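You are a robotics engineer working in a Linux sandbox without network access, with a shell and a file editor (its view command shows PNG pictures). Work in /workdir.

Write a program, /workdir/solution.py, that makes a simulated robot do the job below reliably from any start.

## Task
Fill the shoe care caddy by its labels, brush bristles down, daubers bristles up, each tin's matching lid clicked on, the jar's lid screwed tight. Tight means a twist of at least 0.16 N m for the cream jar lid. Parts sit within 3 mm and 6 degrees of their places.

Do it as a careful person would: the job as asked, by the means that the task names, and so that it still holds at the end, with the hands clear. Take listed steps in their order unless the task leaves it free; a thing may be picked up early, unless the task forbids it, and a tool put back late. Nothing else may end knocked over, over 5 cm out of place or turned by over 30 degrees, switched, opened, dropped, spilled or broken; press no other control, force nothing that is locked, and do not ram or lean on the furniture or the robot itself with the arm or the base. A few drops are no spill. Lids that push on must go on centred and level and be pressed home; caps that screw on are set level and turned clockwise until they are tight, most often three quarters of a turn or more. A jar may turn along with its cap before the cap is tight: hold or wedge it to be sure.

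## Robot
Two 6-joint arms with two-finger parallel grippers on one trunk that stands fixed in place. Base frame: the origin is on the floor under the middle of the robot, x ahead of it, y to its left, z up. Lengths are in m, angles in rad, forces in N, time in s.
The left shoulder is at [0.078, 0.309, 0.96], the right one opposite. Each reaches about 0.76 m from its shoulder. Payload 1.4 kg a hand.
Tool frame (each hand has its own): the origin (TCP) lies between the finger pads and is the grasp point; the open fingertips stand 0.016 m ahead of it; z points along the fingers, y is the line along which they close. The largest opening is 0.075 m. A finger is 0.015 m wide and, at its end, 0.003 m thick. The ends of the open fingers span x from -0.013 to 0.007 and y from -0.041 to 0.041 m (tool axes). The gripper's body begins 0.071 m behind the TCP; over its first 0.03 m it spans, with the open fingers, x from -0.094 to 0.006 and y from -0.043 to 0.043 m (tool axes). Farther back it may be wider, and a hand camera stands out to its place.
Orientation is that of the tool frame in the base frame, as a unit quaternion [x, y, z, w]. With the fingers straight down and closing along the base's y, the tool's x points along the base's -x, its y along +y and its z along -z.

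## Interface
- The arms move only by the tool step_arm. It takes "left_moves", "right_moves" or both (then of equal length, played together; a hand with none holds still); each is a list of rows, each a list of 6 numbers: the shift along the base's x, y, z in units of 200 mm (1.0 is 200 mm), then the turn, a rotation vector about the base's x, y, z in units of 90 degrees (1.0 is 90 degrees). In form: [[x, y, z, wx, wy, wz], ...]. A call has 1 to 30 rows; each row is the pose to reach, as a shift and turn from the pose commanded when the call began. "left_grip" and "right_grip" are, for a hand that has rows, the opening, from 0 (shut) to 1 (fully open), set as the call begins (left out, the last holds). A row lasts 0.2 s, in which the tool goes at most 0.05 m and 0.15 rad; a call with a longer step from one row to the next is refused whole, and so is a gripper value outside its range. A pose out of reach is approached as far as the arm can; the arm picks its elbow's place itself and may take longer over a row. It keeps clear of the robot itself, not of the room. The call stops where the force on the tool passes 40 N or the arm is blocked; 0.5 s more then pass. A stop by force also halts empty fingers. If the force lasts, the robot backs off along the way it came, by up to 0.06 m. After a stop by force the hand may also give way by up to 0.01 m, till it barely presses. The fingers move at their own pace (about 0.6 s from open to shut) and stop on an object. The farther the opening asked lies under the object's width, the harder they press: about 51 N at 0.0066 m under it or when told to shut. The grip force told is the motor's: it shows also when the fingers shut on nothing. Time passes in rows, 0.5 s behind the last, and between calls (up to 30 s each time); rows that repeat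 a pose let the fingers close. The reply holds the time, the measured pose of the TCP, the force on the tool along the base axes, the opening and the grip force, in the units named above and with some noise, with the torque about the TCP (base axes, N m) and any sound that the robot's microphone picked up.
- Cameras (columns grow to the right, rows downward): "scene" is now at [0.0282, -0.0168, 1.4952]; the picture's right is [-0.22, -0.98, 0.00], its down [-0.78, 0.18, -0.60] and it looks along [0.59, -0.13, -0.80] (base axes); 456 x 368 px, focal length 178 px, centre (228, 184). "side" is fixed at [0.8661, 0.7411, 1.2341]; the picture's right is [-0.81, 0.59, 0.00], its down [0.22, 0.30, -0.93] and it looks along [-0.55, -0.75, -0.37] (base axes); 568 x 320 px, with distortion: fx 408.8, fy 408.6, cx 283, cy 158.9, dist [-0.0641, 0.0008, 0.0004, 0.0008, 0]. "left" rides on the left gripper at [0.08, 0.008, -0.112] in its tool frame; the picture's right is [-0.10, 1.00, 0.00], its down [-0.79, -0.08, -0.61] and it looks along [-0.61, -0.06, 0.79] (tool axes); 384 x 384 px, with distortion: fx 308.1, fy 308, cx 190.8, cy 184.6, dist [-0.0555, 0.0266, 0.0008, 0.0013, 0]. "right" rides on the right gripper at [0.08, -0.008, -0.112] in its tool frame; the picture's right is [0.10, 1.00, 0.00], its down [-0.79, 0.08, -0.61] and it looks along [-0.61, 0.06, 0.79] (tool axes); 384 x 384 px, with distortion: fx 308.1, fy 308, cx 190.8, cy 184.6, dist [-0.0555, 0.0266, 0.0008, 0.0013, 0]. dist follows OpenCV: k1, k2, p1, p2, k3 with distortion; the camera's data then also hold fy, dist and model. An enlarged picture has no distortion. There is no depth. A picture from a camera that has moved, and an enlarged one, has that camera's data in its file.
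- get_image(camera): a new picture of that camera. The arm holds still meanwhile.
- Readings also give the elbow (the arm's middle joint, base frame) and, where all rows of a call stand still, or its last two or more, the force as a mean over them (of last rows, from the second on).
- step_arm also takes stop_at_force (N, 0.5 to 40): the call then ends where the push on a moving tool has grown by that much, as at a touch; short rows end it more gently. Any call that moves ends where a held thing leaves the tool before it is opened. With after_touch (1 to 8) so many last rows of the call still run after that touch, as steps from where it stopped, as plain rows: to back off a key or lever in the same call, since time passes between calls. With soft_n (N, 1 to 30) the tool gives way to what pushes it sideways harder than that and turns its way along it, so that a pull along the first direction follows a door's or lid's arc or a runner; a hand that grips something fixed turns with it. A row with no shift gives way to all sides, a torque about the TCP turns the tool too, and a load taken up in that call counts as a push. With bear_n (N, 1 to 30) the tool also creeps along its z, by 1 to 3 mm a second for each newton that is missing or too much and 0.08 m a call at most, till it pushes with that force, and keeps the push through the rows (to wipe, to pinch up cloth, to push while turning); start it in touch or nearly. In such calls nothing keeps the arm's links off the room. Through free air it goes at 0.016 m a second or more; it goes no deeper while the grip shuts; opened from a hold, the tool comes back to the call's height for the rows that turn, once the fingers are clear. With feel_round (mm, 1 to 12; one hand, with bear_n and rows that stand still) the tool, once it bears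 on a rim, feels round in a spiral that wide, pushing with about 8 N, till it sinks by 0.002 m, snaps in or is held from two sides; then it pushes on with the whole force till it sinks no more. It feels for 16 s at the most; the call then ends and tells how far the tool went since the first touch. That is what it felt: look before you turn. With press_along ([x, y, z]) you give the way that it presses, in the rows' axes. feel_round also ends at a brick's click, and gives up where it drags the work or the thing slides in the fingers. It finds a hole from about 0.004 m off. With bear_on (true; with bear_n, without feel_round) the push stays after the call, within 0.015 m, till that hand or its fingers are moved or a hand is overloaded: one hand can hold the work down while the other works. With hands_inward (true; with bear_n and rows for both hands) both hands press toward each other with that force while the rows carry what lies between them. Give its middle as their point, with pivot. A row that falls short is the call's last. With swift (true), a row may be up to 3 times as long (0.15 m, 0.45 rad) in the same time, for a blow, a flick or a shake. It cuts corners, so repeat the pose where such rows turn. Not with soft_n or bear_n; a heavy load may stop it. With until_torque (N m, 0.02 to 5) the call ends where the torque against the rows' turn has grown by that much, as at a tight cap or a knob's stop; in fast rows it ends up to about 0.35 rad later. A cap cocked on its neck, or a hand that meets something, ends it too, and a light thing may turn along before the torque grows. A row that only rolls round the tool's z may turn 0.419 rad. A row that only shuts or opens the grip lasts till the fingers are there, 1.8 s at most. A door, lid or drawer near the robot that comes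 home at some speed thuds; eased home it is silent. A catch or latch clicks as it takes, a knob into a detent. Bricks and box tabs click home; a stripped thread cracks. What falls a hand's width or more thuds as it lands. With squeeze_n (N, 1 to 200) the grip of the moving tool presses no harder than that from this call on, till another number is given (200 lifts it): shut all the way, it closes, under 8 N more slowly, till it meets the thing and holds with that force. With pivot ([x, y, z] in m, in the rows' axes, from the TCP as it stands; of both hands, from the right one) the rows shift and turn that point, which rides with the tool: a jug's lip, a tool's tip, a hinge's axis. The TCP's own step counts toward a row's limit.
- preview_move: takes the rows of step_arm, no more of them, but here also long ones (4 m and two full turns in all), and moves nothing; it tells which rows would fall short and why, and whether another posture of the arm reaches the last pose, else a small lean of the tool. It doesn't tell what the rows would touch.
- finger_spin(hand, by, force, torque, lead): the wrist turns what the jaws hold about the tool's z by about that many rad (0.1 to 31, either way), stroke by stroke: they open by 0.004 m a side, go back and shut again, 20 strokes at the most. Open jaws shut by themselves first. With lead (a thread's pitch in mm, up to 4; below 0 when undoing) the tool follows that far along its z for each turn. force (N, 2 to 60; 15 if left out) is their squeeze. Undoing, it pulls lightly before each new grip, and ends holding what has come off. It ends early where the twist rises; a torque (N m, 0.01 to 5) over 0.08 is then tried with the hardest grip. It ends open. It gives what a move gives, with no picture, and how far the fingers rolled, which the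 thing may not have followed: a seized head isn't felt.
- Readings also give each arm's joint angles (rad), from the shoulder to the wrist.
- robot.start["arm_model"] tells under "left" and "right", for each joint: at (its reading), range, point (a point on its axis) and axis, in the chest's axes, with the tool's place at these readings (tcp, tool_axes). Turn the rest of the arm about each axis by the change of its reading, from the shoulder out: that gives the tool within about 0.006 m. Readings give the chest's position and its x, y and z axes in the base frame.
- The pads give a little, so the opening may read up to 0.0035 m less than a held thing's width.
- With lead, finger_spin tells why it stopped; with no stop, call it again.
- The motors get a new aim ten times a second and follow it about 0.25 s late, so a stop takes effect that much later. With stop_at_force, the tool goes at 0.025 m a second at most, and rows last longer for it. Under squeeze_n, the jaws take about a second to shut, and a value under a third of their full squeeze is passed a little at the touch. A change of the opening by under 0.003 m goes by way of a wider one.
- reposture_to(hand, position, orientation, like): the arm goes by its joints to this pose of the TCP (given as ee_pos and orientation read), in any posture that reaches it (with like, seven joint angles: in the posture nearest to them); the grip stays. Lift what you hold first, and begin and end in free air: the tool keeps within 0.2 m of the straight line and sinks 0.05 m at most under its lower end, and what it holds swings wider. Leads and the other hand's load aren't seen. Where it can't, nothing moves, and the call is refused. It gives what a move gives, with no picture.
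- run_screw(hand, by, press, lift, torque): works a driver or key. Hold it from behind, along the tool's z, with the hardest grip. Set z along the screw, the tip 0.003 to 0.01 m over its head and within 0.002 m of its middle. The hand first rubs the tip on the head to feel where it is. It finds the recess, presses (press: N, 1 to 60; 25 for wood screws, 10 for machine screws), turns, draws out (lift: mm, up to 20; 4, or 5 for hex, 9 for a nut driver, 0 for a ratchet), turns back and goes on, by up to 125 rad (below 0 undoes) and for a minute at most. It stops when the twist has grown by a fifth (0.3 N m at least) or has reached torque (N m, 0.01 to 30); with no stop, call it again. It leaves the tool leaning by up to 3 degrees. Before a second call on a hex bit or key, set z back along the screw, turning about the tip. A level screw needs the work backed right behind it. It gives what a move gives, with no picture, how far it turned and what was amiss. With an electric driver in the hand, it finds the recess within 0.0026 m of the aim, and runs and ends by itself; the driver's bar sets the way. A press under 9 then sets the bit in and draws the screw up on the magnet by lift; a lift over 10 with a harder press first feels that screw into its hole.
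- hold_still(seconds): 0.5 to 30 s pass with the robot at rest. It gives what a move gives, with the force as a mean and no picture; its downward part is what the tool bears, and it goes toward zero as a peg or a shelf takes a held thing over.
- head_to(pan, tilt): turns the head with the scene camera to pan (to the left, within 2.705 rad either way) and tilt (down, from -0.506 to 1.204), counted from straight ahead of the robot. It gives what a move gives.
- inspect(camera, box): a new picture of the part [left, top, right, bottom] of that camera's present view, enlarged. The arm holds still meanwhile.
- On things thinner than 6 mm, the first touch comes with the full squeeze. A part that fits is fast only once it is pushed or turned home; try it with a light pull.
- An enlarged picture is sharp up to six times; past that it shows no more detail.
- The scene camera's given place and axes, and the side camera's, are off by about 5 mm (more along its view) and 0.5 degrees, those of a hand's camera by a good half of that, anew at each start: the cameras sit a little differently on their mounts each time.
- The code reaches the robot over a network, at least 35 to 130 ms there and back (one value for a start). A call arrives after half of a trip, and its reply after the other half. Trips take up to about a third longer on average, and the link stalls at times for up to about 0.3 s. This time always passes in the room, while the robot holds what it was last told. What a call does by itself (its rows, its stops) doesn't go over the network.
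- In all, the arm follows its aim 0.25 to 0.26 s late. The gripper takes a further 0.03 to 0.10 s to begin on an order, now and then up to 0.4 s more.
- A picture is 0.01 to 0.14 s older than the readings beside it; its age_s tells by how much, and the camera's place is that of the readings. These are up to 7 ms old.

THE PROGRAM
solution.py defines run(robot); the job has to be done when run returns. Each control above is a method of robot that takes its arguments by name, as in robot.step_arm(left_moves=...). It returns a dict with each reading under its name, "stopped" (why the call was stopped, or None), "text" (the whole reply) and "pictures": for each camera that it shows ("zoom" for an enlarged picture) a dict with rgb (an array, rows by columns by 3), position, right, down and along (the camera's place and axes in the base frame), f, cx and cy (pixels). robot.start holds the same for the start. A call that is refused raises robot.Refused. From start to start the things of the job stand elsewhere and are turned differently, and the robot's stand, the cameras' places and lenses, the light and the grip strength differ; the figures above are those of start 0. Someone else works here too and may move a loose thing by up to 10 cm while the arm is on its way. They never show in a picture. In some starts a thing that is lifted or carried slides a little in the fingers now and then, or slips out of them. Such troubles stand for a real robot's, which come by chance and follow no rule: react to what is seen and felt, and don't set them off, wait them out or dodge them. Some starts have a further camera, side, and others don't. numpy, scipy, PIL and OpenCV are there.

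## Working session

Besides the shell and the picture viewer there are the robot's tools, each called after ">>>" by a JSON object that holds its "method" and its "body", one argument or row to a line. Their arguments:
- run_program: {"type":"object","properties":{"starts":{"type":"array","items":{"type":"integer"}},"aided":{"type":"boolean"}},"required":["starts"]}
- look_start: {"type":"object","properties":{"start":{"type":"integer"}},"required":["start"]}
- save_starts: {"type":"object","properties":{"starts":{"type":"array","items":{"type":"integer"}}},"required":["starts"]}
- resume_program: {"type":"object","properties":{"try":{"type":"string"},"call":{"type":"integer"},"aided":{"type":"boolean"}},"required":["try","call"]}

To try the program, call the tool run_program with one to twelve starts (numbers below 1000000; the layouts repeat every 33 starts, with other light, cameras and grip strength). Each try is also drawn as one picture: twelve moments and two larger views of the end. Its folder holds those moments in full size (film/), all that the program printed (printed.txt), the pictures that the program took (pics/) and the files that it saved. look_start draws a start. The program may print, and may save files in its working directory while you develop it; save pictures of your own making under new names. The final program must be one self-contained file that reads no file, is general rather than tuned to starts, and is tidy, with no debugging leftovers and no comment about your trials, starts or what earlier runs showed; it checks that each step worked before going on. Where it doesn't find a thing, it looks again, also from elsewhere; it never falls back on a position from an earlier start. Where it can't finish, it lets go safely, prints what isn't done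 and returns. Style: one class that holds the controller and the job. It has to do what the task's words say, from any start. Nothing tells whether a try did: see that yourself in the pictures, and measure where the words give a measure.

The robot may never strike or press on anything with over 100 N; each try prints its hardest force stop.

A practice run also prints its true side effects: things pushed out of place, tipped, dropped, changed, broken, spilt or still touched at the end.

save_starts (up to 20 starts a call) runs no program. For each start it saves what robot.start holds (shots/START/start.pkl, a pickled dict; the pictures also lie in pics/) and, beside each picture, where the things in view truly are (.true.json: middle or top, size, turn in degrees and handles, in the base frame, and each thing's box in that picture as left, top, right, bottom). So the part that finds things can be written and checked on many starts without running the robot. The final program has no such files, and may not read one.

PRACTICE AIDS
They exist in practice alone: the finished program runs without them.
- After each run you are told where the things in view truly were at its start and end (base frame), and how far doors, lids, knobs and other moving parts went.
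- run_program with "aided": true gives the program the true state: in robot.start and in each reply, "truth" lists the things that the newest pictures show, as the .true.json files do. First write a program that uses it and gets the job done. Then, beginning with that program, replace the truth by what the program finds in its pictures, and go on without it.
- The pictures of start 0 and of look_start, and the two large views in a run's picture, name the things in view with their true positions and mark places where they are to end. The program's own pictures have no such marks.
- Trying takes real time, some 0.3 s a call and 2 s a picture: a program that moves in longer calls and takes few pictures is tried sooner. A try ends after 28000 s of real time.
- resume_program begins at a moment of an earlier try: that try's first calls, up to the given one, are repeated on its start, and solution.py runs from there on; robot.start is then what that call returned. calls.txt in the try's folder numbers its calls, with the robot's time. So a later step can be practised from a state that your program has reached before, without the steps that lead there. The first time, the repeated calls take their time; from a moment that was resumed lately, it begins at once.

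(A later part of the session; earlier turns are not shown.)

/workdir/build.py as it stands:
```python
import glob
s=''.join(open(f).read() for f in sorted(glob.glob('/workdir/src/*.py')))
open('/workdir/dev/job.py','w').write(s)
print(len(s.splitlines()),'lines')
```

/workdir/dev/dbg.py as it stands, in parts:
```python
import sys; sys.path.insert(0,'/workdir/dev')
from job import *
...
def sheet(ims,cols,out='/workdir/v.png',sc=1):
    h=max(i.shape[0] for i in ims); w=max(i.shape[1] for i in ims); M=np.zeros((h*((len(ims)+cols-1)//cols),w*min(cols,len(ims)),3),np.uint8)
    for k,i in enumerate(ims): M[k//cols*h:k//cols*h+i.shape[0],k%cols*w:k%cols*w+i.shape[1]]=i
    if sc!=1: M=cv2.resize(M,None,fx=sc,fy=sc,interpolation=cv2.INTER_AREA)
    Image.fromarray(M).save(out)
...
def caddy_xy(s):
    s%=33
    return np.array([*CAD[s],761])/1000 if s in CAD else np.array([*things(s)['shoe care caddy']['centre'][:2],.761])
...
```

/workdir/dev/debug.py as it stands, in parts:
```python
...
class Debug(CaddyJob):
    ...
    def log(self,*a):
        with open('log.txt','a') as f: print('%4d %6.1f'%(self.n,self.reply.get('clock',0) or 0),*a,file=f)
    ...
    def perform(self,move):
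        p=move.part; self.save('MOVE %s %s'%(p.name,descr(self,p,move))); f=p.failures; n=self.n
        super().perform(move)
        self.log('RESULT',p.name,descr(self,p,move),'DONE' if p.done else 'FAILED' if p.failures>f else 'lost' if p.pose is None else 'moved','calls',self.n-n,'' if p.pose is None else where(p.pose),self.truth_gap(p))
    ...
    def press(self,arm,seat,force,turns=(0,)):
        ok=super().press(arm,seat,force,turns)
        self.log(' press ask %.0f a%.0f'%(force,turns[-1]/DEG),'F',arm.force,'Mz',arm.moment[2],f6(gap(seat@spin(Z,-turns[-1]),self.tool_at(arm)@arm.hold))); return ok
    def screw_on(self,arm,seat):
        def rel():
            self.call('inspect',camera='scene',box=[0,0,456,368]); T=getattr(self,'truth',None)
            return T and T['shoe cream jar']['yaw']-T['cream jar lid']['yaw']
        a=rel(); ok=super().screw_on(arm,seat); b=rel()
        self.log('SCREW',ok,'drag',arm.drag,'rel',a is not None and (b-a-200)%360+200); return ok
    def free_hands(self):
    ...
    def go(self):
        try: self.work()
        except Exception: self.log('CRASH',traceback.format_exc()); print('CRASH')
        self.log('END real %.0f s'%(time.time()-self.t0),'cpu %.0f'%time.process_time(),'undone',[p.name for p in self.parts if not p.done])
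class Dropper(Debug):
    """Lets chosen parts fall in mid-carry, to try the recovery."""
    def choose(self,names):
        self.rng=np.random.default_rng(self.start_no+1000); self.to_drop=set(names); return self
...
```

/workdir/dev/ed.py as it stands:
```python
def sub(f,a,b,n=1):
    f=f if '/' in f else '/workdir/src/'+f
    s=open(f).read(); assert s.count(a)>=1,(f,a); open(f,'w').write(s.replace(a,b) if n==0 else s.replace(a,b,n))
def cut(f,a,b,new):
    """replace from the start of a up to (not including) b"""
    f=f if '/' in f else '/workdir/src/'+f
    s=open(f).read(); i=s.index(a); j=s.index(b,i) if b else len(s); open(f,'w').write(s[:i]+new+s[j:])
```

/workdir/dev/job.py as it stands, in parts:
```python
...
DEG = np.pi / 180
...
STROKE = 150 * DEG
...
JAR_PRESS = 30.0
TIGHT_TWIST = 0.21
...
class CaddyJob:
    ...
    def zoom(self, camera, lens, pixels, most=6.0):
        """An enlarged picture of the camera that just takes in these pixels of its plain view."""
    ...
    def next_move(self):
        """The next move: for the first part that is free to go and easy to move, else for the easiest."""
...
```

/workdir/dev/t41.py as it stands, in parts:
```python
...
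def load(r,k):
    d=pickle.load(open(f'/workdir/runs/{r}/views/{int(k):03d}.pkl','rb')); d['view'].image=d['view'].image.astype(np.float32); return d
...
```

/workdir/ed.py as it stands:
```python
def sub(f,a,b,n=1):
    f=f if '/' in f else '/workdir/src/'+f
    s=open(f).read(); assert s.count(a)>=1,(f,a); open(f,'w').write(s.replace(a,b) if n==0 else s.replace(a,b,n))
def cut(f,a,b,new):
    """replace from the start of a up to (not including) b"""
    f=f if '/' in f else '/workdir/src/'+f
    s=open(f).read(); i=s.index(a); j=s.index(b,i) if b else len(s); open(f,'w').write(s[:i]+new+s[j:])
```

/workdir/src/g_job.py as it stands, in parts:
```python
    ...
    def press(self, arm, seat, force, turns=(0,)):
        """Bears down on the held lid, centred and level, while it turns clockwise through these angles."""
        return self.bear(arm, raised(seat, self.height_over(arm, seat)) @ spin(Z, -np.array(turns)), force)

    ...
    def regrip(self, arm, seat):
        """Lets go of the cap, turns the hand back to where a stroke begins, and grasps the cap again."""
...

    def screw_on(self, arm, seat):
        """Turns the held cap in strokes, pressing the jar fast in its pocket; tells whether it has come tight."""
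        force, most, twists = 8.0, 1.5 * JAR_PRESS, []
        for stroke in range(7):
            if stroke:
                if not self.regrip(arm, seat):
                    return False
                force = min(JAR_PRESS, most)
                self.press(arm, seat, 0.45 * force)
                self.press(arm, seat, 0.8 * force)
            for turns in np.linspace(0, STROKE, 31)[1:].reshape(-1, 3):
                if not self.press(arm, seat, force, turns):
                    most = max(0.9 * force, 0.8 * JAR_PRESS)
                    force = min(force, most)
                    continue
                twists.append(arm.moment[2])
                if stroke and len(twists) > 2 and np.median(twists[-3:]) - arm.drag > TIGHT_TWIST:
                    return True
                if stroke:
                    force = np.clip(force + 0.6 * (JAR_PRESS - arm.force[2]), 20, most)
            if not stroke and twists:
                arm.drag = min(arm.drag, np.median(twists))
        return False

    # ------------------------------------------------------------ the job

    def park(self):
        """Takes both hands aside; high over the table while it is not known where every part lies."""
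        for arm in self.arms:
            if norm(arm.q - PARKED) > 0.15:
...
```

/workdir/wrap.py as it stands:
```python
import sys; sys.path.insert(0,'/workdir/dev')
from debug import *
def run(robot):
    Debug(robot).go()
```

View /workdir/runs/052_start1044/film.png

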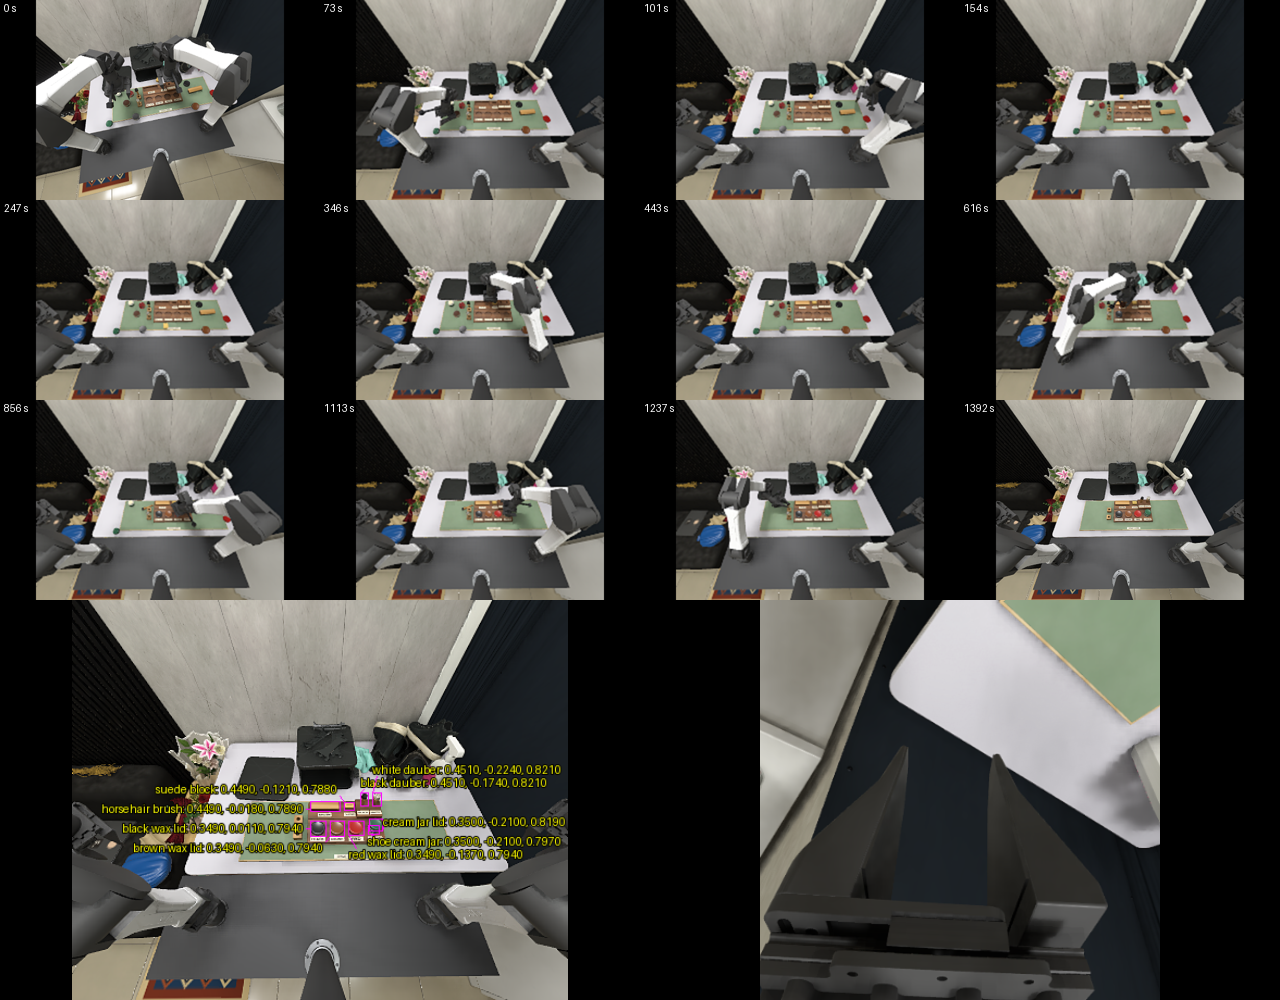

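```bash
cd /workdir; ls runs/052_start1044/pics | tail -12; cat runs/052_start1044/pics/$(ls runs/052_start1044/pics | grep json | tail -1) | head -30
```

```text
718_zoom.json
718_zoom.png
721_zoom.json
721_zoom.png
733_zoom.json
733_zoom.png
736_zoom.json
736_zoom.png
737_zoom.json
737_zoom.png
738_zoom.json
738_zoom.png
{"position": [0.0257, 0.0001, 1.4899], "right": [0.0011, -1.0, 0.0], "down": [-0.8406, -0.0009, -0.5416], "along": [0.5416, 0.0006, -0.8406], "f": 764.5, "cx": -301.1, "cy": 82.9, "age_s": 0.038}
```

```bash
cd /workdir; cat > dev/ends.py <<'E'
import sys,glob,json,numpy as np,cv2
from PIL import Image
sys.path.insert(0,'/workdir/dev')
from dbg import caddy_xy,sheet
ims=[]
for d in sorted(glob.glob(f'/workdir/runs/{sys.argv[1]}_start*')):
    s=int(d.split('start')[-1]); c=caddy_xy(s)
    fs=sorted(glob.glob(d+'/pics/*zoom.json'),key=lambda f:int(f.split('/')[-1].split('_')[0]))[-3:]
    ys,xs=np.mgrid[0.16:-0.11:200j,0.17:-0.17:280j]
    P=np.stack([ys+c[0],xs+c[1],0*xs+.80],-1); out=np.zeros((200,280,3),np.uint8)
    ys,xs=np.mgrid[0.16:-0.10:300j,0.175:-0.175:400j]
    P=np.stack([ys+c[0],xs+c[1],0*xs+.79],-1); out=np.zeros((300,400,3),np.uint8)
    for f in fs:
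        j=json.load(open(f)); im=np.array(Image.open(f[:-4]+'png').convert('RGB'))
        p=(P-j['position'])@np.array([j['right'],j['down'],j['along']]).T
        u=(p[...,:2]/p[...,2:]*j['f']+[j['cx']-.5,j['cy']-.5]).astype(np.float32)
        ok=(u>0).all(-1)&(u[...,0]<im.shape[1]-1)&(u[...,1]<im.shape[0]-1)
        out[ok]=cv2.remap(im,u,None,cv2.INTER_CUBIC)[ok]
    cv2.putText(out,str(s),(4,18),0,.6,(255,255,0),2); ims.append(out)
sheet(ims,4)
E
python dev/ends.py 052
```

```text
(no output)
```

View /workdir/v.png

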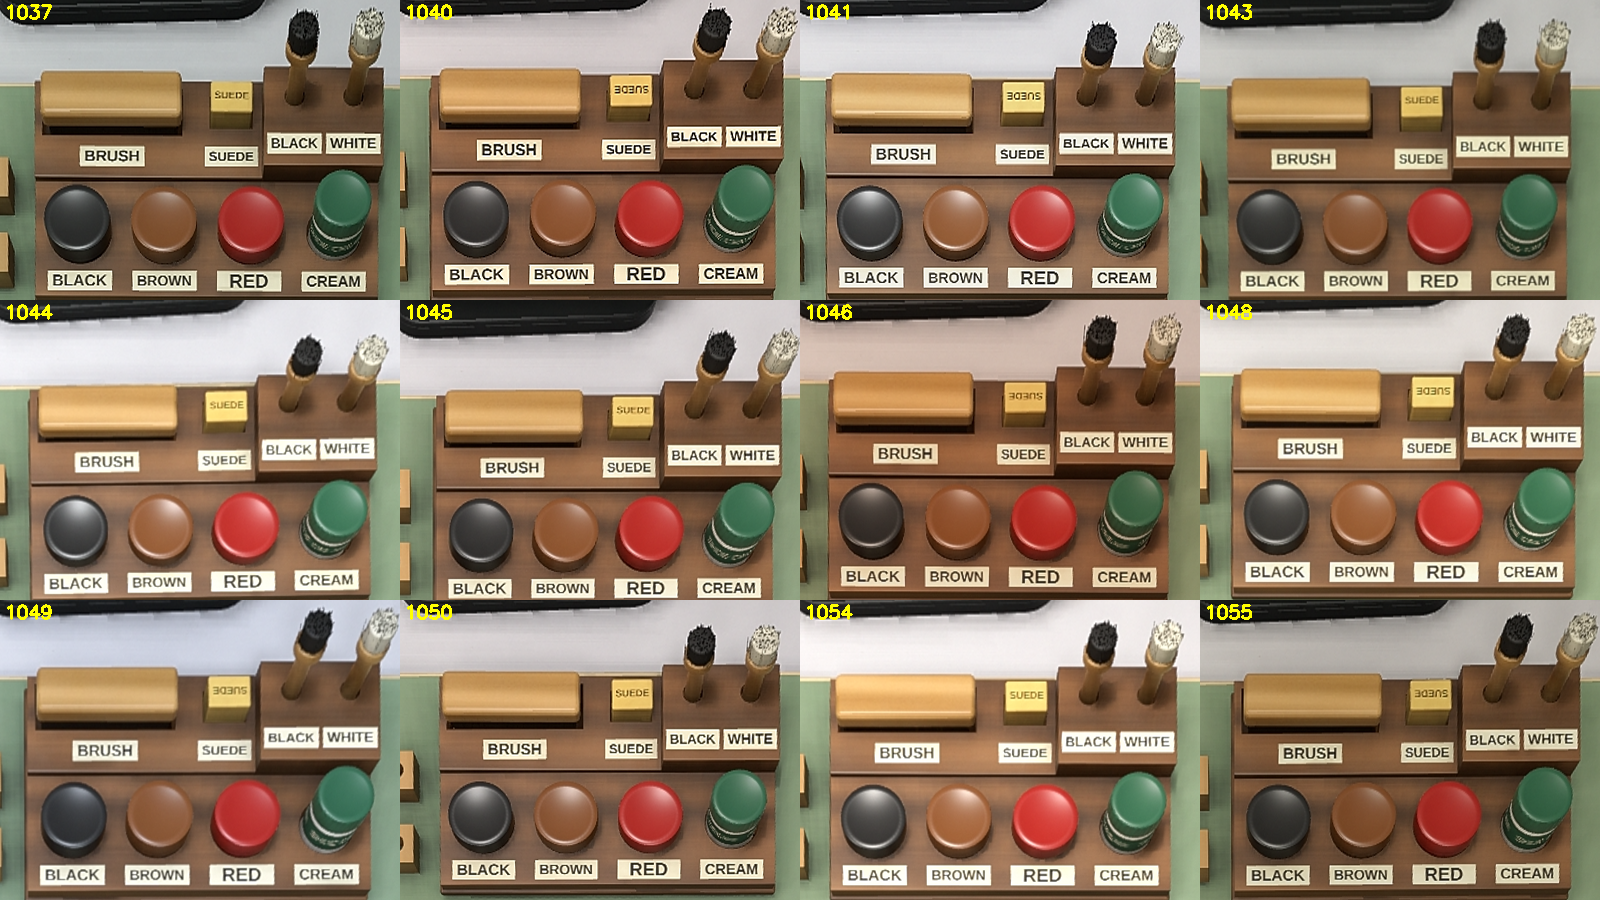

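```bash
cd /workdir; grep -h SCREW runs/05[01]*/log.txt | awk '{print $4,$6,$8}' | tr '\n' ';'; echo; for s in 051_start204 051_start216 051_start226; do echo == $s; grep -E 'press ask|SCREW' runs/$s/log.txt | tail -32 | sed -E 's/^ *([0-9]+) +[0-9.]+ +press ask//' | cut -c1-110; done
```

```text
True 0.1 360.0;True 0.095 360.0;True 0.095 360.0;True 0.09 360.0;True 0.07500000000000001 360.0;True 0.10500000000000001 359.0;True 0.085 361.0;True 0.10500000000000001 359.0;True 0.095 361.0;True 0.08499999999999999 354.0;True 0.08499999999999999 361.0;True 0.08499999999999999 361.0;True 0.09 359.0;True 0.11 360.0;True 0.08 361.0;True 0.10500000000000001 360.0;True 0.095 359.0;True 0.08 360.0;True 0.11 355.0;True 0.09 359.0;True 0.095 360.0;True 0.09 360.0;True 0.09 360.0;True 0.11 360.0;
== 051_start204
 10 a0 F [ 0.8 -0.3  5.7] Mz 0.01 [-0.4 -0.8 -0.7 | -0.1 0.2 -0.0]
 16 a0 F [-1.6 -0.2 12. ] Mz 0.04 [-0.3 -0.8 -1.7 | -0.2 0.2 0.0]
 8 a15 F [-1.9  0.6  5.1] Mz 0.09 [0.7 -1.4 2.6 | -0.2 -0.1 0.2]
 8 a30 F [-0.9 -0.3  6.1] Mz 0.06 [0.7 -0.7 2.6 | -0.5 -0.2 0.3]
 8 a45 F [-1.9  1.   5.2] Mz 0.09 [0.7 -1.9 2.6 | -0.1 -0.2 0.3]
 8 a60 F [-1.4 -0.7  4.6] Mz 0.09 [0.6 -1.3 2.5 | -0.5 -0.3 0.4]
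 8 a75 F [-2.9  0.6  5.5] Mz 0.06 [0.6 -2.0 2.3 | -0.2 -0.2 0.1]
 8 a90 F [-0.1 -0.8  5.5] Mz 0.09 [0.8 -2.2 2.1 | -0.2 -0.2 0.1]
 8 a105 F [-0.7 -0.7  6.1] Mz 0.1 [0.8 -1.7 2.1 | -0.5 -0.1 0.2]
 8 a120 F [-2.9 -0.4  4.7] Mz 0.12 [0.6 -2.4 1.8 | -0.3 0.1 0.1]
 8 a135 F [ 1.7 -1.   7.9] Mz 0.07 [0.3 -1.9 1.7 | -0.4 0.2 0.3]
 8 a150 F [4.2 0.9 5.7] Mz 0.08 [-0.0 -1.7 2.1 | -0.7 -0.2 0.2]
 14 a0 F [-2.5  0.   8.9] Mz 0.05 [-0.9 -0.2 1.0 | 0.3 0.4 0.2]
 24 a0 F [-0.6 -0.3 20.2] Mz 0.06 [-1.4 0.8 -0.3 | 0.3 0.5 0.0]
 30 a15 F [-1.8 -1.1 26.4] Mz 0.08 [-2.2 -0.6 -1.9 | -0.1 0.8 0.2]
 32 a30 F [-1.6 -1.  26.5] Mz 0.11 [-3.4 -0.9 -3.7 | -0.7 1.1 0.3]
 34 a45 F [-3.4 -0.1 31.6] Mz 0.11 [-4.6 -1.9 -7.3 | -0.7 1.7 0.2]
 33 a60 F [-3.5  0.4 31.9] Mz 0.06 [-4.5 -2.3 -7.5 | -0.6 1.5 0.1]
 32 a75 F [ 1.2  0.6 28.1] Mz 0.06 [-2.7 -2.0 -3.5 | -0.3 0.2 0.2]
 33 a90 F [ 1.   1.1 28. ] Mz 0.11 [-2.2 -2.4 -3.2 | -0.4 0.4 0.2]
 35 a105 F [-2.7 -0.3 27.9] Mz 0.11 [-3.6 -3.0 -7.3 | -0.7 1.0 0.2]
 36 a120 F [ 2.2  0.5 30.3] Mz 0.08 [-3.8 -3.2 -7.5 | -0.7 0.7 0.4]
 36 a135 F [-3.8 -0.8 31.2] Mz 0.06 [-4.0 -2.7 -8.0 | -0.9 1.0 0.5]
 35 a150 F [ 1.9  1.2 29.4] Mz 0.07 [-4.1 -3.5 -7.9 | -0.6 0.7 0.6]
 14 a0 F [ 1.1  0.7 12.7] Mz -0.08 [-0.8 -0.3 -1.9 | 0.2 0.4 -0.2]
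 24 a0 F [ 0.8  0.6 21. ] Mz 0.02 [-1.2 -0.2 -2.9 | 0.2 0.5 -0.3]
 30 a15 F [-2.1 -0.2 26. ] Mz 0.11 [-2.6 -1.4 -4.4 | -0.2 0.6 0.1]
 32 a30 F [-1.3 -0.5 28.1] Mz 0.09 [-4.8 -1.6 -8.3 | -0.6 1.2 0.1]
 34 a45 F [-1.5  1.2 28.6] Mz 0.13 [-5.1 -2.5 -9.7 | -0.5 1.3 0.3]
 34 a60 F [-1.   0.1 30.3] Mz 0.32 [-5.1 -2.7 -9.9 | -0.6 1.3 1.3]
 34 a75 F [-2.3 -0.6 30.2] Mz 0.35 [-5.0 -2.7 -9.9 | -0.6 1.4 1.9]
 562  921.7 SCREW True drag 0.09 rel 359.0
== 051_start216
 16 a0 F [ 1.6  1.9 11.4] Mz 0.01 [0.8 0.0 -1.4 | 0.1 -0.2 0.0]
 8 a15 F [1.3 1.6 4.8] Mz 0.08 [1.5 -1.0 2.7 | -0.5 -0.3 0.1]
 8 a30 F [1.9 0.9 5.5] Mz 0.1 [2.0 -1.0 2.6 | -0.2 -0.4 0.2]
 8 a45 F [-3.3 -1.   4.6] Mz 0.08 [2.0 -0.9 2.4 | -0.2 -0.4 0.1]
 8 a60 F [-1.4 -0.5  5.2] Mz 0.08 [1.6 -1.3 2.6 | -0.5 -0.5 0.0]
 8 a75 F [-2.4 -1.   3.4] Mz 0.05 [1.7 -1.7 2.2 | -0.4 -0.4 0.1]
 8 a90 F [-0.2  1.2  5.5] Mz 0.07 [1.9 -2.1 2.1 | -0.2 -0.4 -0.2]
 8 a105 F [0.7 0.1 7. ] Mz 0.08 [1.3 -1.8 2.0 | -0.7 -0.4 0.3]
 8 a120 F [1.7 0.3 6.6] Mz 0.1 [1.4 -2.8 1.7 | -0.5 -0.3 -0.1]
 8 a135 F [1.9 0.5 7.2] Mz 0.06 [1.0 -2.0 1.7 | -0.8 -0.4 0.2]
 8 a150 F [-0.9 -0.7  5.3] Mz 0.05 [0.1 -2.1 1.7 | -0.7 -0.2 0.1]
 14 a0 F [-2.3 -2.1  8.3] Mz 0.09 [-0.5 0.2 1.2 | -0.2 0.1 0.2]
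 24 a0 F [ 2.3  0.6 20.2] Mz 0.0 [-1.1 0.2 0.0 | -0.3 0.2 0.2]
 30 a15 F [-2.2  0.2 25.4] Mz 0.07 [-0.9 -0.5 -0.9 | -0.5 0.3 -0.0]
 33 a30 F [-1.7  0.1 26.5] Mz 0.11 [-0.8 -0.8 -2.3 | -0.5 0.6 0.1]
 35 a45 F [-3.1  0.2 30.1] Mz 0.1 [-3.2 -2.2 -5.9 | -0.9 1.3 -0.2]
 35 a60 F [-4.  -0.6 31.7] Mz 0.1 [-2.7 -2.4 -6.2 | -0.8 1.4 -0.1]
 34 a75 F [-2.3 -0.4 31.1] Mz 0.09 [-2.6 -3.0 -6.3 | -0.9 1.3 0.0]
 33 a90 F [-0.7  0.1 27. ] Mz 0.12 [-0.8 -2.4 -2.6 | -0.5 0.4 0.1]
 35 a105 F [ 1.   0.  27.9] Mz 0.08 [-2.8 -2.7 -6.2 | -1.0 0.8 0.4]
 36 a120 F [-1.3  0.5 26.4] Mz 0.07 [-1.8 -3.9 -5.7 | -0.6 0.6 -0.1]
 38 a135 F [-1.1 -1.5 32.5] Mz 0.07 [-3.3 -3.8 -7.2 | -1.1 0.8 0.4]
 37 a150 F [ 0.8 -1.8 32.3] Mz 0.05 [-3.8 -3.6 -7.4 | -1.0 0.9 0.4]
 14 a0 F [ 0.5 -1.6  9.1] Mz 0.1 [-1.1 0.6 -0.3 | -0.1 -0.0 0.4]
 24 a0 F [ 0.5 -0.4 18.9] Mz -0.03 [-0.8 -1.0 -1.2 | -0.2 0.1 0.2]
 30 a15 F [-1.2 -0.9 25.8] Mz 0.1 [-1.5 -1.1 -2.6 | -0.8 0.1 0.4]
 33 a30 F [-1.5  0.2 27.4] Mz 0.13 [-3.5 -2.4 -6.1 | -0.8 0.8 0.3]
 34 a45 F [-0.6  0.5 29.1] Mz 0.12 [-4.6 -2.7 -7.5 | -0.6 1.2 0.3]
 35 a60 F [-2.7 -1.6 29.6] Mz 0.27 [-4.2 -2.5 -8.0 | -0.7 1.1 1.0]
 35 a75 F [-2.8 -0.6 28.4] Mz 0.38 [-3.4 -2.4 -8.5 | -0.6 1.3 1.8]
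 36 a90 F [-1.  -0.9 26. ] Mz 0.35 [-2.9 -2.4 -6.7 | -0.6 0.9 1.9]
 557 1037.7 SCREW True drag 0.08 rel 360.0
== 051_start226
 16 a0 F [ 1.6  1.5 13.1] Mz 0.01 [-0.4 -0.1 -1.5 | -0.4 0.2 0.1]
 8 a15 F [3.5 1.1 5. ] Mz 0.09 [-0.2 0.0 2.9 | -0.1 0.1 -0.1]
 8 a30 F [4.6 0.6 5.7] Mz 0.09 [-0.1 0.3 2.6 | -0.1 -0.0 -0.1]
 8 a45 F [3.8 1.6 6.1] Mz 0.11 [0.2 0.3 2.5 | -0.0 -0.0 -0.1]
 8 a60 F [1.4 0.3 4.7] Mz 0.1 [1.3 0.1 2.2 | -0.1 -0.1 -0.3]
 8 a75 F [1.4 0.  4.9] Mz 0.12 [1.3 -0.3 2.1 | 0.1 -0.2 -0.1]
 8 a90 F [-2.1 -2.2  7. ] Mz 0.12 [1.4 -0.6 1.3 | -0.2 0.1 -0.2]
 8 a105 F [-3.6 -3.   6.6] Mz 0.09 [1.6 -0.8 1.1 | -0.3 0.0 -0.2]
 8 a120 F [-2.5 -2.1  7.4] Mz 0.09 [1.6 -1.3 1.0 | -0.2 -0.1 -0.2]
 8 a135 F [-2.8 -1.7  6.6] Mz 0.09 [1.8 -1.2 0.8 | -0.3 -0.1 -0.1]
 8 a150 F [-3.  -2.6  6.9] Mz 0.08 [1.3 -2.0 0.8 | -0.5 -0.2 -0.1]
 14 a0 F [-2.  -0.5  9. ] Mz -0.04 [-0.7 -0.5 -0.1 | -0.2 0.2 -0.0]
 24 a0 F [-1.6 -1.6 19.4] Mz -0.04 [-1.3 -0.6 -1.3 | -0.3 0.5 -0.1]
 30 a15 F [ 3.1  0.1 25.4] Mz 0.09 [-3.6 -1.4 -3.4 | -0.3 0.6 -0.1]
 33 a30 F [ 1.7  0.8 27.6] Mz 0.13 [-4.3 -1.4 -5.4 | -0.2 0.9 -0.3]
 34 a45 F [ 0.6  0.  31.1] Mz 0.1 [-5.1 -1.5 -7.9 | -0.3 1.4 -0.3]
 34 a60 F [-0.1 -0.2 33.2] Mz 0.11 [-4.9 -1.8 -8.0 | -0.2 1.2 -0.2]
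 32 a75 F [-2.2 -2.  28.7] Mz 0.13 [-4.4 -1.8 -8.1 | -0.3 1.1 0.1]
 32 a90 F [-3.9 -2.1 31.2] Mz 0.1 [-3.6 -2.3 -8.5 | -0.6 1.7 0.4]
 32 a105 F [-1.4 -1.7 29.6] Mz 0.14 [-4.0 -1.5 -8.3 | -0.5 0.8 0.9]
 32 a120 F [-2.9 -3.1 29.9] Mz 0.12 [-3.0 -2.3 -8.7 | -0.8 1.4 0.6]
 32 a135 F [-3.  -1.9 29.1] Mz 0.1 [-3.3 -2.3 -8.9 | -0.7 1.4 0.7]
 33 a150 F [-3.1 -2.1 29.6] Mz 0.15 [-3.0 -2.6 -8.9 | -0.7 1.2 0.8]
 14 a0 F [-3.  -1.1  7.9] Mz 0.02 [-0.9 0.4 -2.0 | -0.1 0.2 -0.2]
 24 a0 F [-0.5  0.  19.4] Mz -0.08 [-1.8 0.2 -3.4 | -0.2 0.4 -0.0]
 30 a15 F [ 2.6  0.3 25.6] Mz 0.08 [-3.7 -1.4 -5.4 | -0.3 0.7 -0.5]
 33 a30 F [ 2.9 -0.8 28.5] Mz 0.07 [-4.5 -1.0 -7.2 | -0.1 0.9 -0.5]
 34 a45 F [ 1.1 -0.1 31.6] Mz 0.16 [-5.1 -1.2 -9.7 | -0.2 1.6 -0.4]
 33 a60 F [ 0.1 -2.1 28.4] Mz 0.27 [-5.0 -1.0 -9.7 | -0.2 0.9 1.3]
 34 a75 F [-3.6 -2.4 31. ] Mz 0.35 [-5.1 -1.0 -10.5 | -0.3 1.9 1.7]
 33 a90 F [ 0.  -1.8 31. ] Mz 0.42 [-4.3 -1.2 -10.2 | -0.3 1.3 2.0]
 565 1003.2 SCREW True drag 0.09 rel 360.0
```

```bash
cd /workdir; for f in $(grep -lE 'SCREW.*rel 35[0-8]' runs/05[01]*/log.txt); do echo == $f; grep -E 'press ask|SCREW' $f | tail -34 | sed -E 's/^ *([0-9]+) +[0-9.]+ +press ask//' | cut -c1-110 | awk 'NR<=4 || NR>22'; done; grep -h SCREW runs/04*/log.txt runs/03[6-9]*/log.txt | awk '{print $4,$8}' | tr '\n' ';'
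```

```text
== runs/050_start44/log.txt
 16 a0 F [-0.8 -0.6 11.3] Mz 0.01 [-0.8 -0.4 -2.3 | -0.3 0.1 0.0]
 10 a0 F [-3.  -0.7  5.6] Mz -0.02 [-0.0 -0.2 -1.1 | -0.0 -0.2 0.0]
 16 a0 F [-1.6 -1.  10.8] Mz 0.01 [-0.1 0.5 -2.3 | -0.1 -0.1 -0.0]
 8 a15 F [-5.3 -1.1  6.4] Mz 0.08 [1.6 0.1 1.0 | -0.2 0.1 0.1]
 39 a120 F [-1.7 -1.  30. ] Mz 0.12 [-5.4 -1.2 -11.2 | -0.7 1.9 0.9]
 39 a135 F [ 1.6  0.1 30.1] Mz 0.13 [-5.3 -2.5 -11.0 | -0.3 1.7 0.9]
 39 a150 F [-3.8 -0.9 35.3] Mz 0.16 [-6.1 -1.4 -12.4 | -0.5 2.0 1.2]
 14 a0 F [0.9 0.1 9.1] Mz 0.07 [-1.0 0.7 -4.2 | 0.2 0.2 0.1]
 24 a0 F [ 1.8 -0.2 20.1] Mz 0.0 [-1.7 1.1 -6.0 | 0.3 0.4 0.1]
 30 a15 F [-1.9  1.1 24.5] Mz 0.04 [-2.5 -0.1 -7.9 | 0.1 0.6 -0.1]
 33 a30 F [-0.1 -0.1 26.5] Mz 0.05 [-4.9 -0.6 -11.6 | -0.2 1.2 -0.1]
 35 a45 F [-1.5 -0.2 29.2] Mz 0.09 [-5.3 -1.0 -13.3 | -0.2 1.4 -0.1]
 36 a60 F [-3.1 -1.7 29.1] Mz 0.19 [-4.8 -1.0 -13.4 | -0.5 1.6 0.5]
 36 a75 F [-3.7 -0.8 34. ] Mz 0.32 [-5.2 -1.4 -14.5 | -0.4 1.6 1.6]
 34 a90 F [-1.1 -1.2 26.8] Mz 0.33 [-3.8 -2.8 -10.6 | -0.5 0.9 1.8]
 481  830.2 SCREW True drag 0.08499999999999999 rel 354.0
== runs/051_start217/log.txt
 16 a0 F [-0.7 -0.4 10.3] Mz -0.02 [0.1 0.1 -3.3 | -0.0 -0.2 0.0]
 10 a0 F [5.1 3.8 5.7] Mz 0.05 [-0.0 -0.5 -1.1 | -0.2 -0.1 0.0]
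 16 a0 F [ 0.7  1.7 11.7] Mz -0.02 [-0.2 -1.2 -2.6 | -0.2 0.1 0.0]
 8 a15 F [3.9 1.1 6.1] Mz 0.07 [0.6 -1.0 3.1 | -0.3 -0.2 0.1]
 34 a120 F [-2.5 -1.4 29.6] Mz 0.09 [-3.7 -3.2 -7.2 | -0.9 0.7 0.3]
 34 a135 F [-3.4 -1.6 31.1] Mz 0.09 [-2.9 -3.4 -7.9 | -1.1 1.2 0.6]
 33 a150 F [-3.2 -1.4 31.5] Mz 0.1 [-3.0 -3.6 -8.0 | -1.2 1.2 0.7]
 14 a0 F [1.9 0.2 9.1] Mz -0.08 [-0.4 -0.6 -0.9 | -0.3 0.1 -0.0]
 24 a0 F [ 1.5  0.8 19.1] Mz 0.0 [-0.9 -1.1 -2.4 | -0.4 0.3 -0.1]
 30 a15 F [ 2.7  0.3 24.4] Mz 0.09 [-2.6 -2.6 -4.5 | -0.6 0.3 -0.3]
 33 a30 F [ 1.2  1.1 27.9] Mz 0.08 [-3.2 -2.6 -6.4 | -0.6 0.4 -0.3]
 35 a45 F [ 1.5  0.2 33.6] Mz 0.17 [-4.0 -2.3 -9.0 | -0.8 0.9 0.1]
 32 a60 F [ 0.1 -0.5 29.3] Mz 0.27 [-3.4 -2.7 -8.7 | -0.5 0.4 1.1]
 33 a75 F [-3.2 -1.2 29.7] Mz 0.32 [-3.4 -1.8 -9.0 | -0.7 0.5 1.6]
 33 a90 F [-2.4 -0.8 28.9] Mz 0.37 [-3.3 -2.1 -9.0 | -0.8 0.4 1.8]
 477  897.5 SCREW True drag 0.11 rel 355.0
True 355.0;True 360.0;True 359.0;True 360.0;True 357.0;True 359.0;True 360.0;True 359.0;True 360.0;True 358.0;True 359.0;True 360.0;True 360.0;True 360.0;True 360.0;True 359.0;True 360.0;True 360.0;True 360.0;True 359.0;True 360.0;True 360.0;True 361.0;True 360.0;True 360.0;True 360.0;True 360.0;True 360.0;True 360.0;True 360.0;True 361.0;True 360.0;True 359.0;True 359.0;True 360.0;True 360.0;True 360.0;True 359.0;True 360.0;True 360.0;True 361.0;True 360.0;True 360.0;True 360.0;True 357.0;True 359.0;
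```

```bash
cd /workdir; grep -E 'MOVE jar lid' runs/050_start44/log.txt runs/051_start217/log.txt | cut -c1-140; python - <<'E'
from ed import *
cut('g_job.py','    def screw_on(','    # ------------------------------------------------------------ the job','''    def screw_on(self, arm, seat):
        """Turns the held cap in strokes, pressing the jar fast in its pocket; tells whether it has come tight.

        Once the twist shows it tight, the cap is snugged by a few more steps under a harder press.
        """
        force, most, twists, tight = 8.0, 1.5 * JAR_PRESS, [], 0
        for stroke in range(7):
            if stroke:
                if not self.regrip(arm, seat):
                    break
                force = min(JAR_PRESS, most)
                self.press(arm, seat, 0.45 * force)
                self.press(arm, seat, 0.8 * force)
            for turns in np.linspace(0, STROKE, 31)[1:].reshape(-1, 3):
                if not self.press(arm, seat, force, turns):
                    most = max(0.9 * force, 0.8 * JAR_PRESS)
                    force = min(force, most)
                    continue
                twists.append(arm.moment[2])
                if stroke:
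                    tight += np.median(twists[-3:]) - arm.drag > TIGHT_TWIST
                    force = np.clip(force + 0.6 * (JAR_PRESS + 4 * (tight > 0) - arm.force[2]), 20, most)
                if tight > 3:
                    return True
            if not stroke and twists:
                arm.drag = min(arm.drag, np.median(twists))
        return tight > 0

''')
sub('/workdir/dev/debug.py',"""        self.log(' press ask %.0f a%.0f'%(force,turns[-1]/DEG),""","""        if getattr(self,'rel',None) and getattr(self,'relog',0): self.log(' press ask rel',self.rel())
        self.log(' press ask %.0f a%.0f'%(force,turns[-1]/DEG),""")
sub('/workdir/dev/debug.py',"""        a=rel(); ok=super().screw_on(arm,seat); b=rel()
""","""        a=rel(); self.rel=lambda:a is not None and (rel()-a+10)%380-10; self.rel=lambda:a is not None and (rel()-a)%360
        ok=super().screw_on(arm,seat); b=rel(); self.rel=None
""")
E
python build.py
```

```text
runs/050_start44/log.txt: 386  647.5 CHECKPOINT 386 MOVE jar lid lr2.7@0L8(-127,60,t0)
runs/050_start44/log.txt: 416  721.1 CHECKPOINT 416 MOVE jar lid rH0.3@10
runs/051_start217/log.txt: 386  731.8 CHECKPOINT 386 MOVE jar lid lr3.6@-25(-127,240,t0)
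runs/051_start217/log.txt: 411  783.9 CHECKPOINT 411 MOVE jar lid rH2.1@15
1959 lines
```

```bash
cd /workdir; cat > solution.py <<'E'
import sys; sys.path.insert(0,'/workdir/dev')
from debug import *
def run(robot):
    J=Debug.load(robot,'050_start44',416); J.relog=1; J.perform(J.next_move())
E
```

```text
(no output)
```

>>> {"method": "resume_program", "body": {
  "try": "050_start44",
  "call": 416,
  "aided": true
}}

```text
start 44: the program ran to its end; ended at 839 s after 103 calls; force stops 0; side effects: none; picture: runs/053_start44/film.png
truly, at the start (base frame, m): black wax tin middle [0.299, 0.123, 0.775], turned -50.0 degrees; brown wax tin middle [0.42, 0.294, 0.775], turned -1.0 degrees; red wax tin middle [0.492, 0.19, 0.775], turned -158.0 degrees; shoe cream jar middle [0.49, 0.286, 0.787], turned 21.0 degrees; horsehair brush middle [0.48, -0.415, 0.779], turned 0.0 degrees; suede block middle [0.419, -0.348, 0.778], turned 110.0 degrees; black dauber middle [0.445, 0.09, 0.811], turned -90.0 degrees; white dauber middle [0.38, 0.09, 0.811], turned -90.0 degrees; black wax lid middle [0.495, -0.335, 0.769], turned -90.0 degrees; brown wax lid middle [0.309, -0.309, 0.769], turned -72.0 degrees; red wax lid middle [0.334, -0.455, 0.769], turned 120.0 degrees; cream jar lid middle [0.274, 0.255, 0.766], turned -133.0 degrees; shoe care caddy middle [0.435, -0.1, 0.782], turned -90.0 degrees; shoe care work board middle [0.415, -0.1, 0.768], turned -90.0 degrees; lower side post middle [0.691, -0.15, 0.832], turned -88.0 degrees; loose side post middle [0.711, -0.055, 0.926], turned -112.0 degrees
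truly, at the end (base frame, m): black wax tin middle [0.399, 0.011, 0.785], turned 5.0 degrees; brown wax tin middle [0.398, -0.063, 0.785], turned -48.0 degrees; red wax tin middle [0.399, -0.137, 0.785], turned 127.0 degrees; shoe cream jar middle [0.398, -0.211, 0.797], turned -137.0 degrees; horsehair brush middle [0.5, -0.017, 0.789], turned 90.0 degrees; suede block middle [0.499, -0.121, 0.788], turned -91.0 degrees; black dauber middle [0.445, 0.09, 0.811], turned -90.0 degrees; white dauber middle [0.38, 0.09, 0.811], turned -90.0 degrees; black wax lid middle [0.399, 0.011, 0.794], turned -1.0 degrees; brown wax lid middle [0.398, -0.063, 0.794], turned 0.0 degrees; red wax lid middle [0.399, -0.137, 0.794], turned -150.0 degrees; cream jar lid middle [0.398, -0.211, 0.819], turned -84.0 degrees; shoe care caddy middle [0.435, -0.1, 0.782], turned -90.0 degrees; shoe care work board middle [0.415, -0.1, 0.768], turned -90.0 degrees; lower side post middle [0.691, -0.15, 0.832], turned -88.0 degrees; loose side post middle [0.711, -0.055, 0.926], turned -112.0 degrees
```

```bash
cd /workdir; grep -E 'press ask|SCREW|RESULT' runs/053_start44/log.txt | sed -E 's/^ *([0-9]+) +[0-9.]+ +press ask//' | cut -c1-60 | paste - - | cut -c1-120
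```

```text
 rel 11.0	 8 a15 F [-4.4 -0.8  5.5] Mz 0.06 [1.4 0.2 1.1 | -0.0 0.3 0.
 rel 26.0	 8 a30 F [ 0.5  0.2 10.4] Mz 0.08 [0.8 1.1 0.0 | -0.5 -0.0 0
 rel 41.0	 8 a45 F [1.6 1.6 9. ] Mz 0.11 [1.1 0.3 0.5 | -0.3 -0.1 0.2]
 rel 55.0	 8 a60 F [4.  2.  9.1] Mz 0.07 [1.3 -0.0 0.5 | -0.3 -0.2 0.1
 rel 65.0	 8 a75 F [ 1.1 -0.2  5.4] Mz 0.07 [0.6 -1.7 0.6 | -0.6 -0.0 
 rel 80.0	 8 a90 F [-0.5 -0.5  5.3] Mz 0.09 [0.6 -2.1 0.4 | -0.6 -0.0 
 rel 94.0	 8 a105 F [-0.9 -1.   5.7] Mz 0.12 [0.2 -2.7 0.4 | -0.5 0.1 
 rel 109.0	 8 a120 F [-1.7 -1.4  5.3] Mz 0.08 [-0.4 -2.0 0.3 | -0.8 0.0
 rel 124.0	 8 a135 F [-0.6 -0.7  6.3] Mz 0.09 [-0.2 -2.8 0.2 | -0.7 0.0
 rel 139.0	 8 a150 F [-1.4 -2.1  5.8] Mz 0.09 [-1.3 -1.9 -0.1 | -0.8 0.
 rel 139.0	 14 a0 F [-3.4 -0.9  7.8] Mz 0.0 [-1.7 1.1 -1.0 | 0.1 0.5 -0
 rel 139.0	 24 a0 F [-1.3 -0.6 20.2] Mz 0.02 [-1.8 1.6 -2.9 | 0.3 0.6 -
 rel 153.0	 30 a15 F [ 0.  -0.2 23.9] Mz 0.09 [-3.6 -0.5 -5.4 | -0.1 1.
 rel 168.0	 34 a30 F [ 1.6 -0.1 28.4] Mz 0.06 [-5.8 -0.1 -9.6 | -0.5 1.
 rel 183.0	 35 a45 F [ 2.   0.9 31.2] Mz 0.1 [-5.6 -1.2 -10.4 | -0.1 1.
 rel 198.0	 34 a60 F [ 0.7  0.7 31. ] Mz 0.04 [-5.3 -1.6 -10.2 | -0.2 1
 rel 212.0	 33 a75 F [-1.   0.1 29.7] Mz 0.07 [-5.0 -1.9 -10.1 | -0.3 1
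 rel 227.0	 33 a90 F [-1.2 -0.6 28.6] Mz 0.1 [-5.6 -1.9 -10.3 | -0.3 1.
 rel 242.0	 34 a105 F [-0.2 -0.6 31. ] Mz 0.12 [-5.6 -1.8 -10.6 | -0.4 
 rel 256.0	 34 a120 F [-2.4 -0.6 30.5] Mz 0.12 [-5.2 -2.3 -10.8 | -0.4 
 rel 271.0	 33 a135 F [-1.5 -0.7 29.4] Mz 0.13 [-6.0 -1.3 -10.7 | -0.6 
 rel 285.0	 34 a150 F [-1.4 -1.4 30. ] Mz 0.11 [-5.9 -2.6 -11.2 | -0.5 
 rel 286.0	 14 a0 F [-0.1  0.2  9.3] Mz -0.08 [-0.3 0.6 -3.1 | 0.1 0.2 
 rel 285.0	 24 a0 F [-2.4 -0.4 19.5] Mz -0.04 [-1.3 1.1 -5.3 | 0.1 0.5 
 rel 300.0	 30 a15 F [ 1.3  0.9 28. ] Mz 0.06 [-3.6 -1.0 -8.0 | -0.3 0.
 rel 315.0	 31 a30 F [-0.4 -1.1 25.8] Mz 0.08 [-4.4 -1.3 -10.3 | -0.3 1
 rel 330.0	 34 a45 F [ 3.3  1.2 30.7] Mz 0.09 [-5.9 -1.1 -12.1 | -0.4 1
 rel 343.0	 33 a60 F [-2.4  0.  29.5] Mz 0.22 [-5.8 -1.6 -12.3 | -0.4 1
 rel 353.0	 34 a75 F [-1.3 -0.1 29.4] Mz 0.31 [-5.8 -2.0 -12.3 | -0.4 1
 rel 1.0	 34 a90 F [-1.1 -0.2 29.6] Mz 0.39 [-6.5 -2.1 -12.5 | -0.5 1
 rel 0.0	 37 a105 F [-1.7 -0.1 31.1] Mz 0.42 [-6.7 -1.8 -13.1 | -0.5 
 rel 0.0	 38 a120 F [ 0.6  0.1 34.5] Mz 0.43 [-6.3 -1.6 -13.5 | -0.2 
 rel 1.0	 38 a135 F [-1.4 -1.1 33.8] Mz 0.49 [-6.6 -1.2 -13.4 | -0.6 
 515  833.3 SCREW True drag 0.08499999999999999 rel 360.0	 519  838.3 RESULT jar lid rH0.3@10 DONE calls 103 (-36.5 -1
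```

```bash
cd /workdir; python - <<'E'
from ed import *
sub('g_job.py','if tight > 3:','if tight > 2:')
sub('g_job.py','JAR_PRESS + 4 * (tight > 0)','JAR_PRESS + 3 * (tight > 0)')
sub('g_job.py','the cap is snugged by a few more steps under a harder press.','the cap is snugged by two more steps under a harder press.')
E
python build.py; cp wrap.py solution.py
ls -d runs/0{3[6-9],4[0-8],5[01]}_start* | wc -l; grep -lE 'END real' runs/0{3[6-9],4[0-8],5[01]}_start*/log.txt | wc -l;  grep -E 'DROPPED' runs/0{3[6-9],4[0-8],5[01]}_start*/log.txt | cut -c1-120; grep -hE "STOP [^N]" runs/0{3[6-9],4[0-8],5[01]}_start*/log.txt | sed -E 's/.*STOP //; s/\{.*//; s/[0-9.]+/#/g' | sort | uniq -c; du -sh runs; df -h /workdir | tail -1
```

```text
1959 lines
73
61
runs/036_start42/log.txt: 289  475.9  DROPPED red tin (-40.2 -33.8 66.2 t165.3)
runs/040_start54/log.txt: 333  564.9  DROPPED cream jar (63.2 312.4 107.4 t137.9)
runs/045_start24/log.txt: 117  247.7  DROPPED black tin (-108.6 239.6 88.3 t179.8)
runs/045_start87/log.txt:  83  188.4  DROPPED black tin (-143.2 226.1 121.7 t170.8)
runs/047_start17/log.txt:  89  187.4  DROPPED brush (23.2 -331.8 167.7 t156.2)
runs/047_start17/log.txt: 221  401.6  DROPPED brown tin (9.2 212.4 139.6 t162.4)
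runs/050_start34/log.txt: 467  779.2  DROPPED cream jar (47.6 431.9 87.6 t154.3)
runs/050_start34/log.txt: 484  825.0  DROPPED cream jar (70.6 357.6 109.8 t135.8)
      9 stopped in row # (left hand): it sank and bears again, or is held from two sides; the commanded pose is now the measured one 
      4 stopped in row # (left hand): the arm was blocked; the commanded pose is now the measured one 
      2 stopped in row # (left hand): the force on the tool passed its limit at # N (the readings are from after the stop); the commanded pose is now the measured one 
      7 stopped in row # (left hand): the held thing left the tool; the commanded pose is now the measured one 
     26 stopped in row # (right hand): it sank and bears again, or is held from two sides; the commanded pose is now the measured one 
     12 stopped in row # (right hand): the arm was blocked (forearm on something outside); the commanded pose is now the measured one 
     35 stopped in row # (right hand): the arm was blocked; the commanded pose is now the measured one 
      1 stopped in row # (right hand): the force on the tool passed its limit at # N (the readings are from after the stop); the commanded pose is now the measured one 
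      1 stopped in row # (right hand): the held thing left the tool; the commanded pose is now the measured one 
28G	runs
/dev/vda        252G   29G   53G  36% /
```

```bash
cd /workdir; cat dropwrap.py; grep -hE 'FORCED' runs/049*/log.txt | awk '{print $5,$6}' | sort | uniq -c; grep -E 'END real' runs/049*/log.txt | cut -c1-200; rm -rf runs/0[0-2]*/pics runs/03*/pics; du -sh runs
```

```text
import sys; sys.path.insert(0,'/workdir/dev')
from debug import *
SETS=[['black lid','jar lid','white dauber'],['suede block','red lid','black dauber'],['brush','cream jar','brown lid']]
def run(robot):
    J=Dropper(robot); J.choose(SETS[J.start_no%3] if J.start_no%33!=21 else []).go()
      4 black dauber
      2 black lid
      4 brown lid
      1 brush (39.9
      1 brush (49.0
      1 brush (67.7
      1 brush (77.6
      4 cream jar
      2 jar lid
      4 red lid
      4 suede block
      2 white dauber
runs/049_start10/log.txt: 678 1441.8 END real 2094 s cpu 334 undone ['suede block', 'black dauber']
runs/049_start11/log.txt: 564 1005.2 END real 1451 s cpu 130 undone ['brush']
runs/049_start12/log.txt: 940 1647.8 END real 2242 s cpu 211 undone ['black lid']
runs/049_start2/log.txt: 597 1057.0 END real 1427 s cpu 150 undone []
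runs/049_start21/log.txt: 629 1098.2 END real 1561 s cpu 137 undone []
runs/049_start22/log.txt: 689 1191.0 END real 1735 s cpu 141 undone []
runs/049_start26/log.txt: 595 1516.0 END real 2160 s cpu 492 undone ['brush', 'cream jar', 'jar lid']
runs/049_start28/log.txt:1633 3095.1 END real 4524 s cpu 436 undone ['brown lid', 'red lid', 'black dauber']
runs/049_start3/log.txt:1489 2806.1 END real 3841 s cpu 254 undone ['black lid', 'white dauber']
runs/049_start4/log.txt: 462  822.4 END real 1142 s cpu 109 undone ['suede block', 'black dauber', 'white dauber']
runs/049_start8/log.txt: 587 1051.4 END real 1479 s cpu 130 undone []
28G	runs
```

```bash
cd /workdir; cat > dropwrap.py <<'E'
import sys; sys.path.insert(0,'/workdir/dev')
from debug import *
SETS=[['black lid','jar lid','white dauber'],['suede block','red lid','black dauber'],['brush','cream jar','brown lid'],['brush','black tin','red tin']]
def run(robot):
    J=Dropper(robot); J.choose(SETS[J.start_no%4]).go()
E
cp dropwrap.py solution.py
```

```text
(no output)
```

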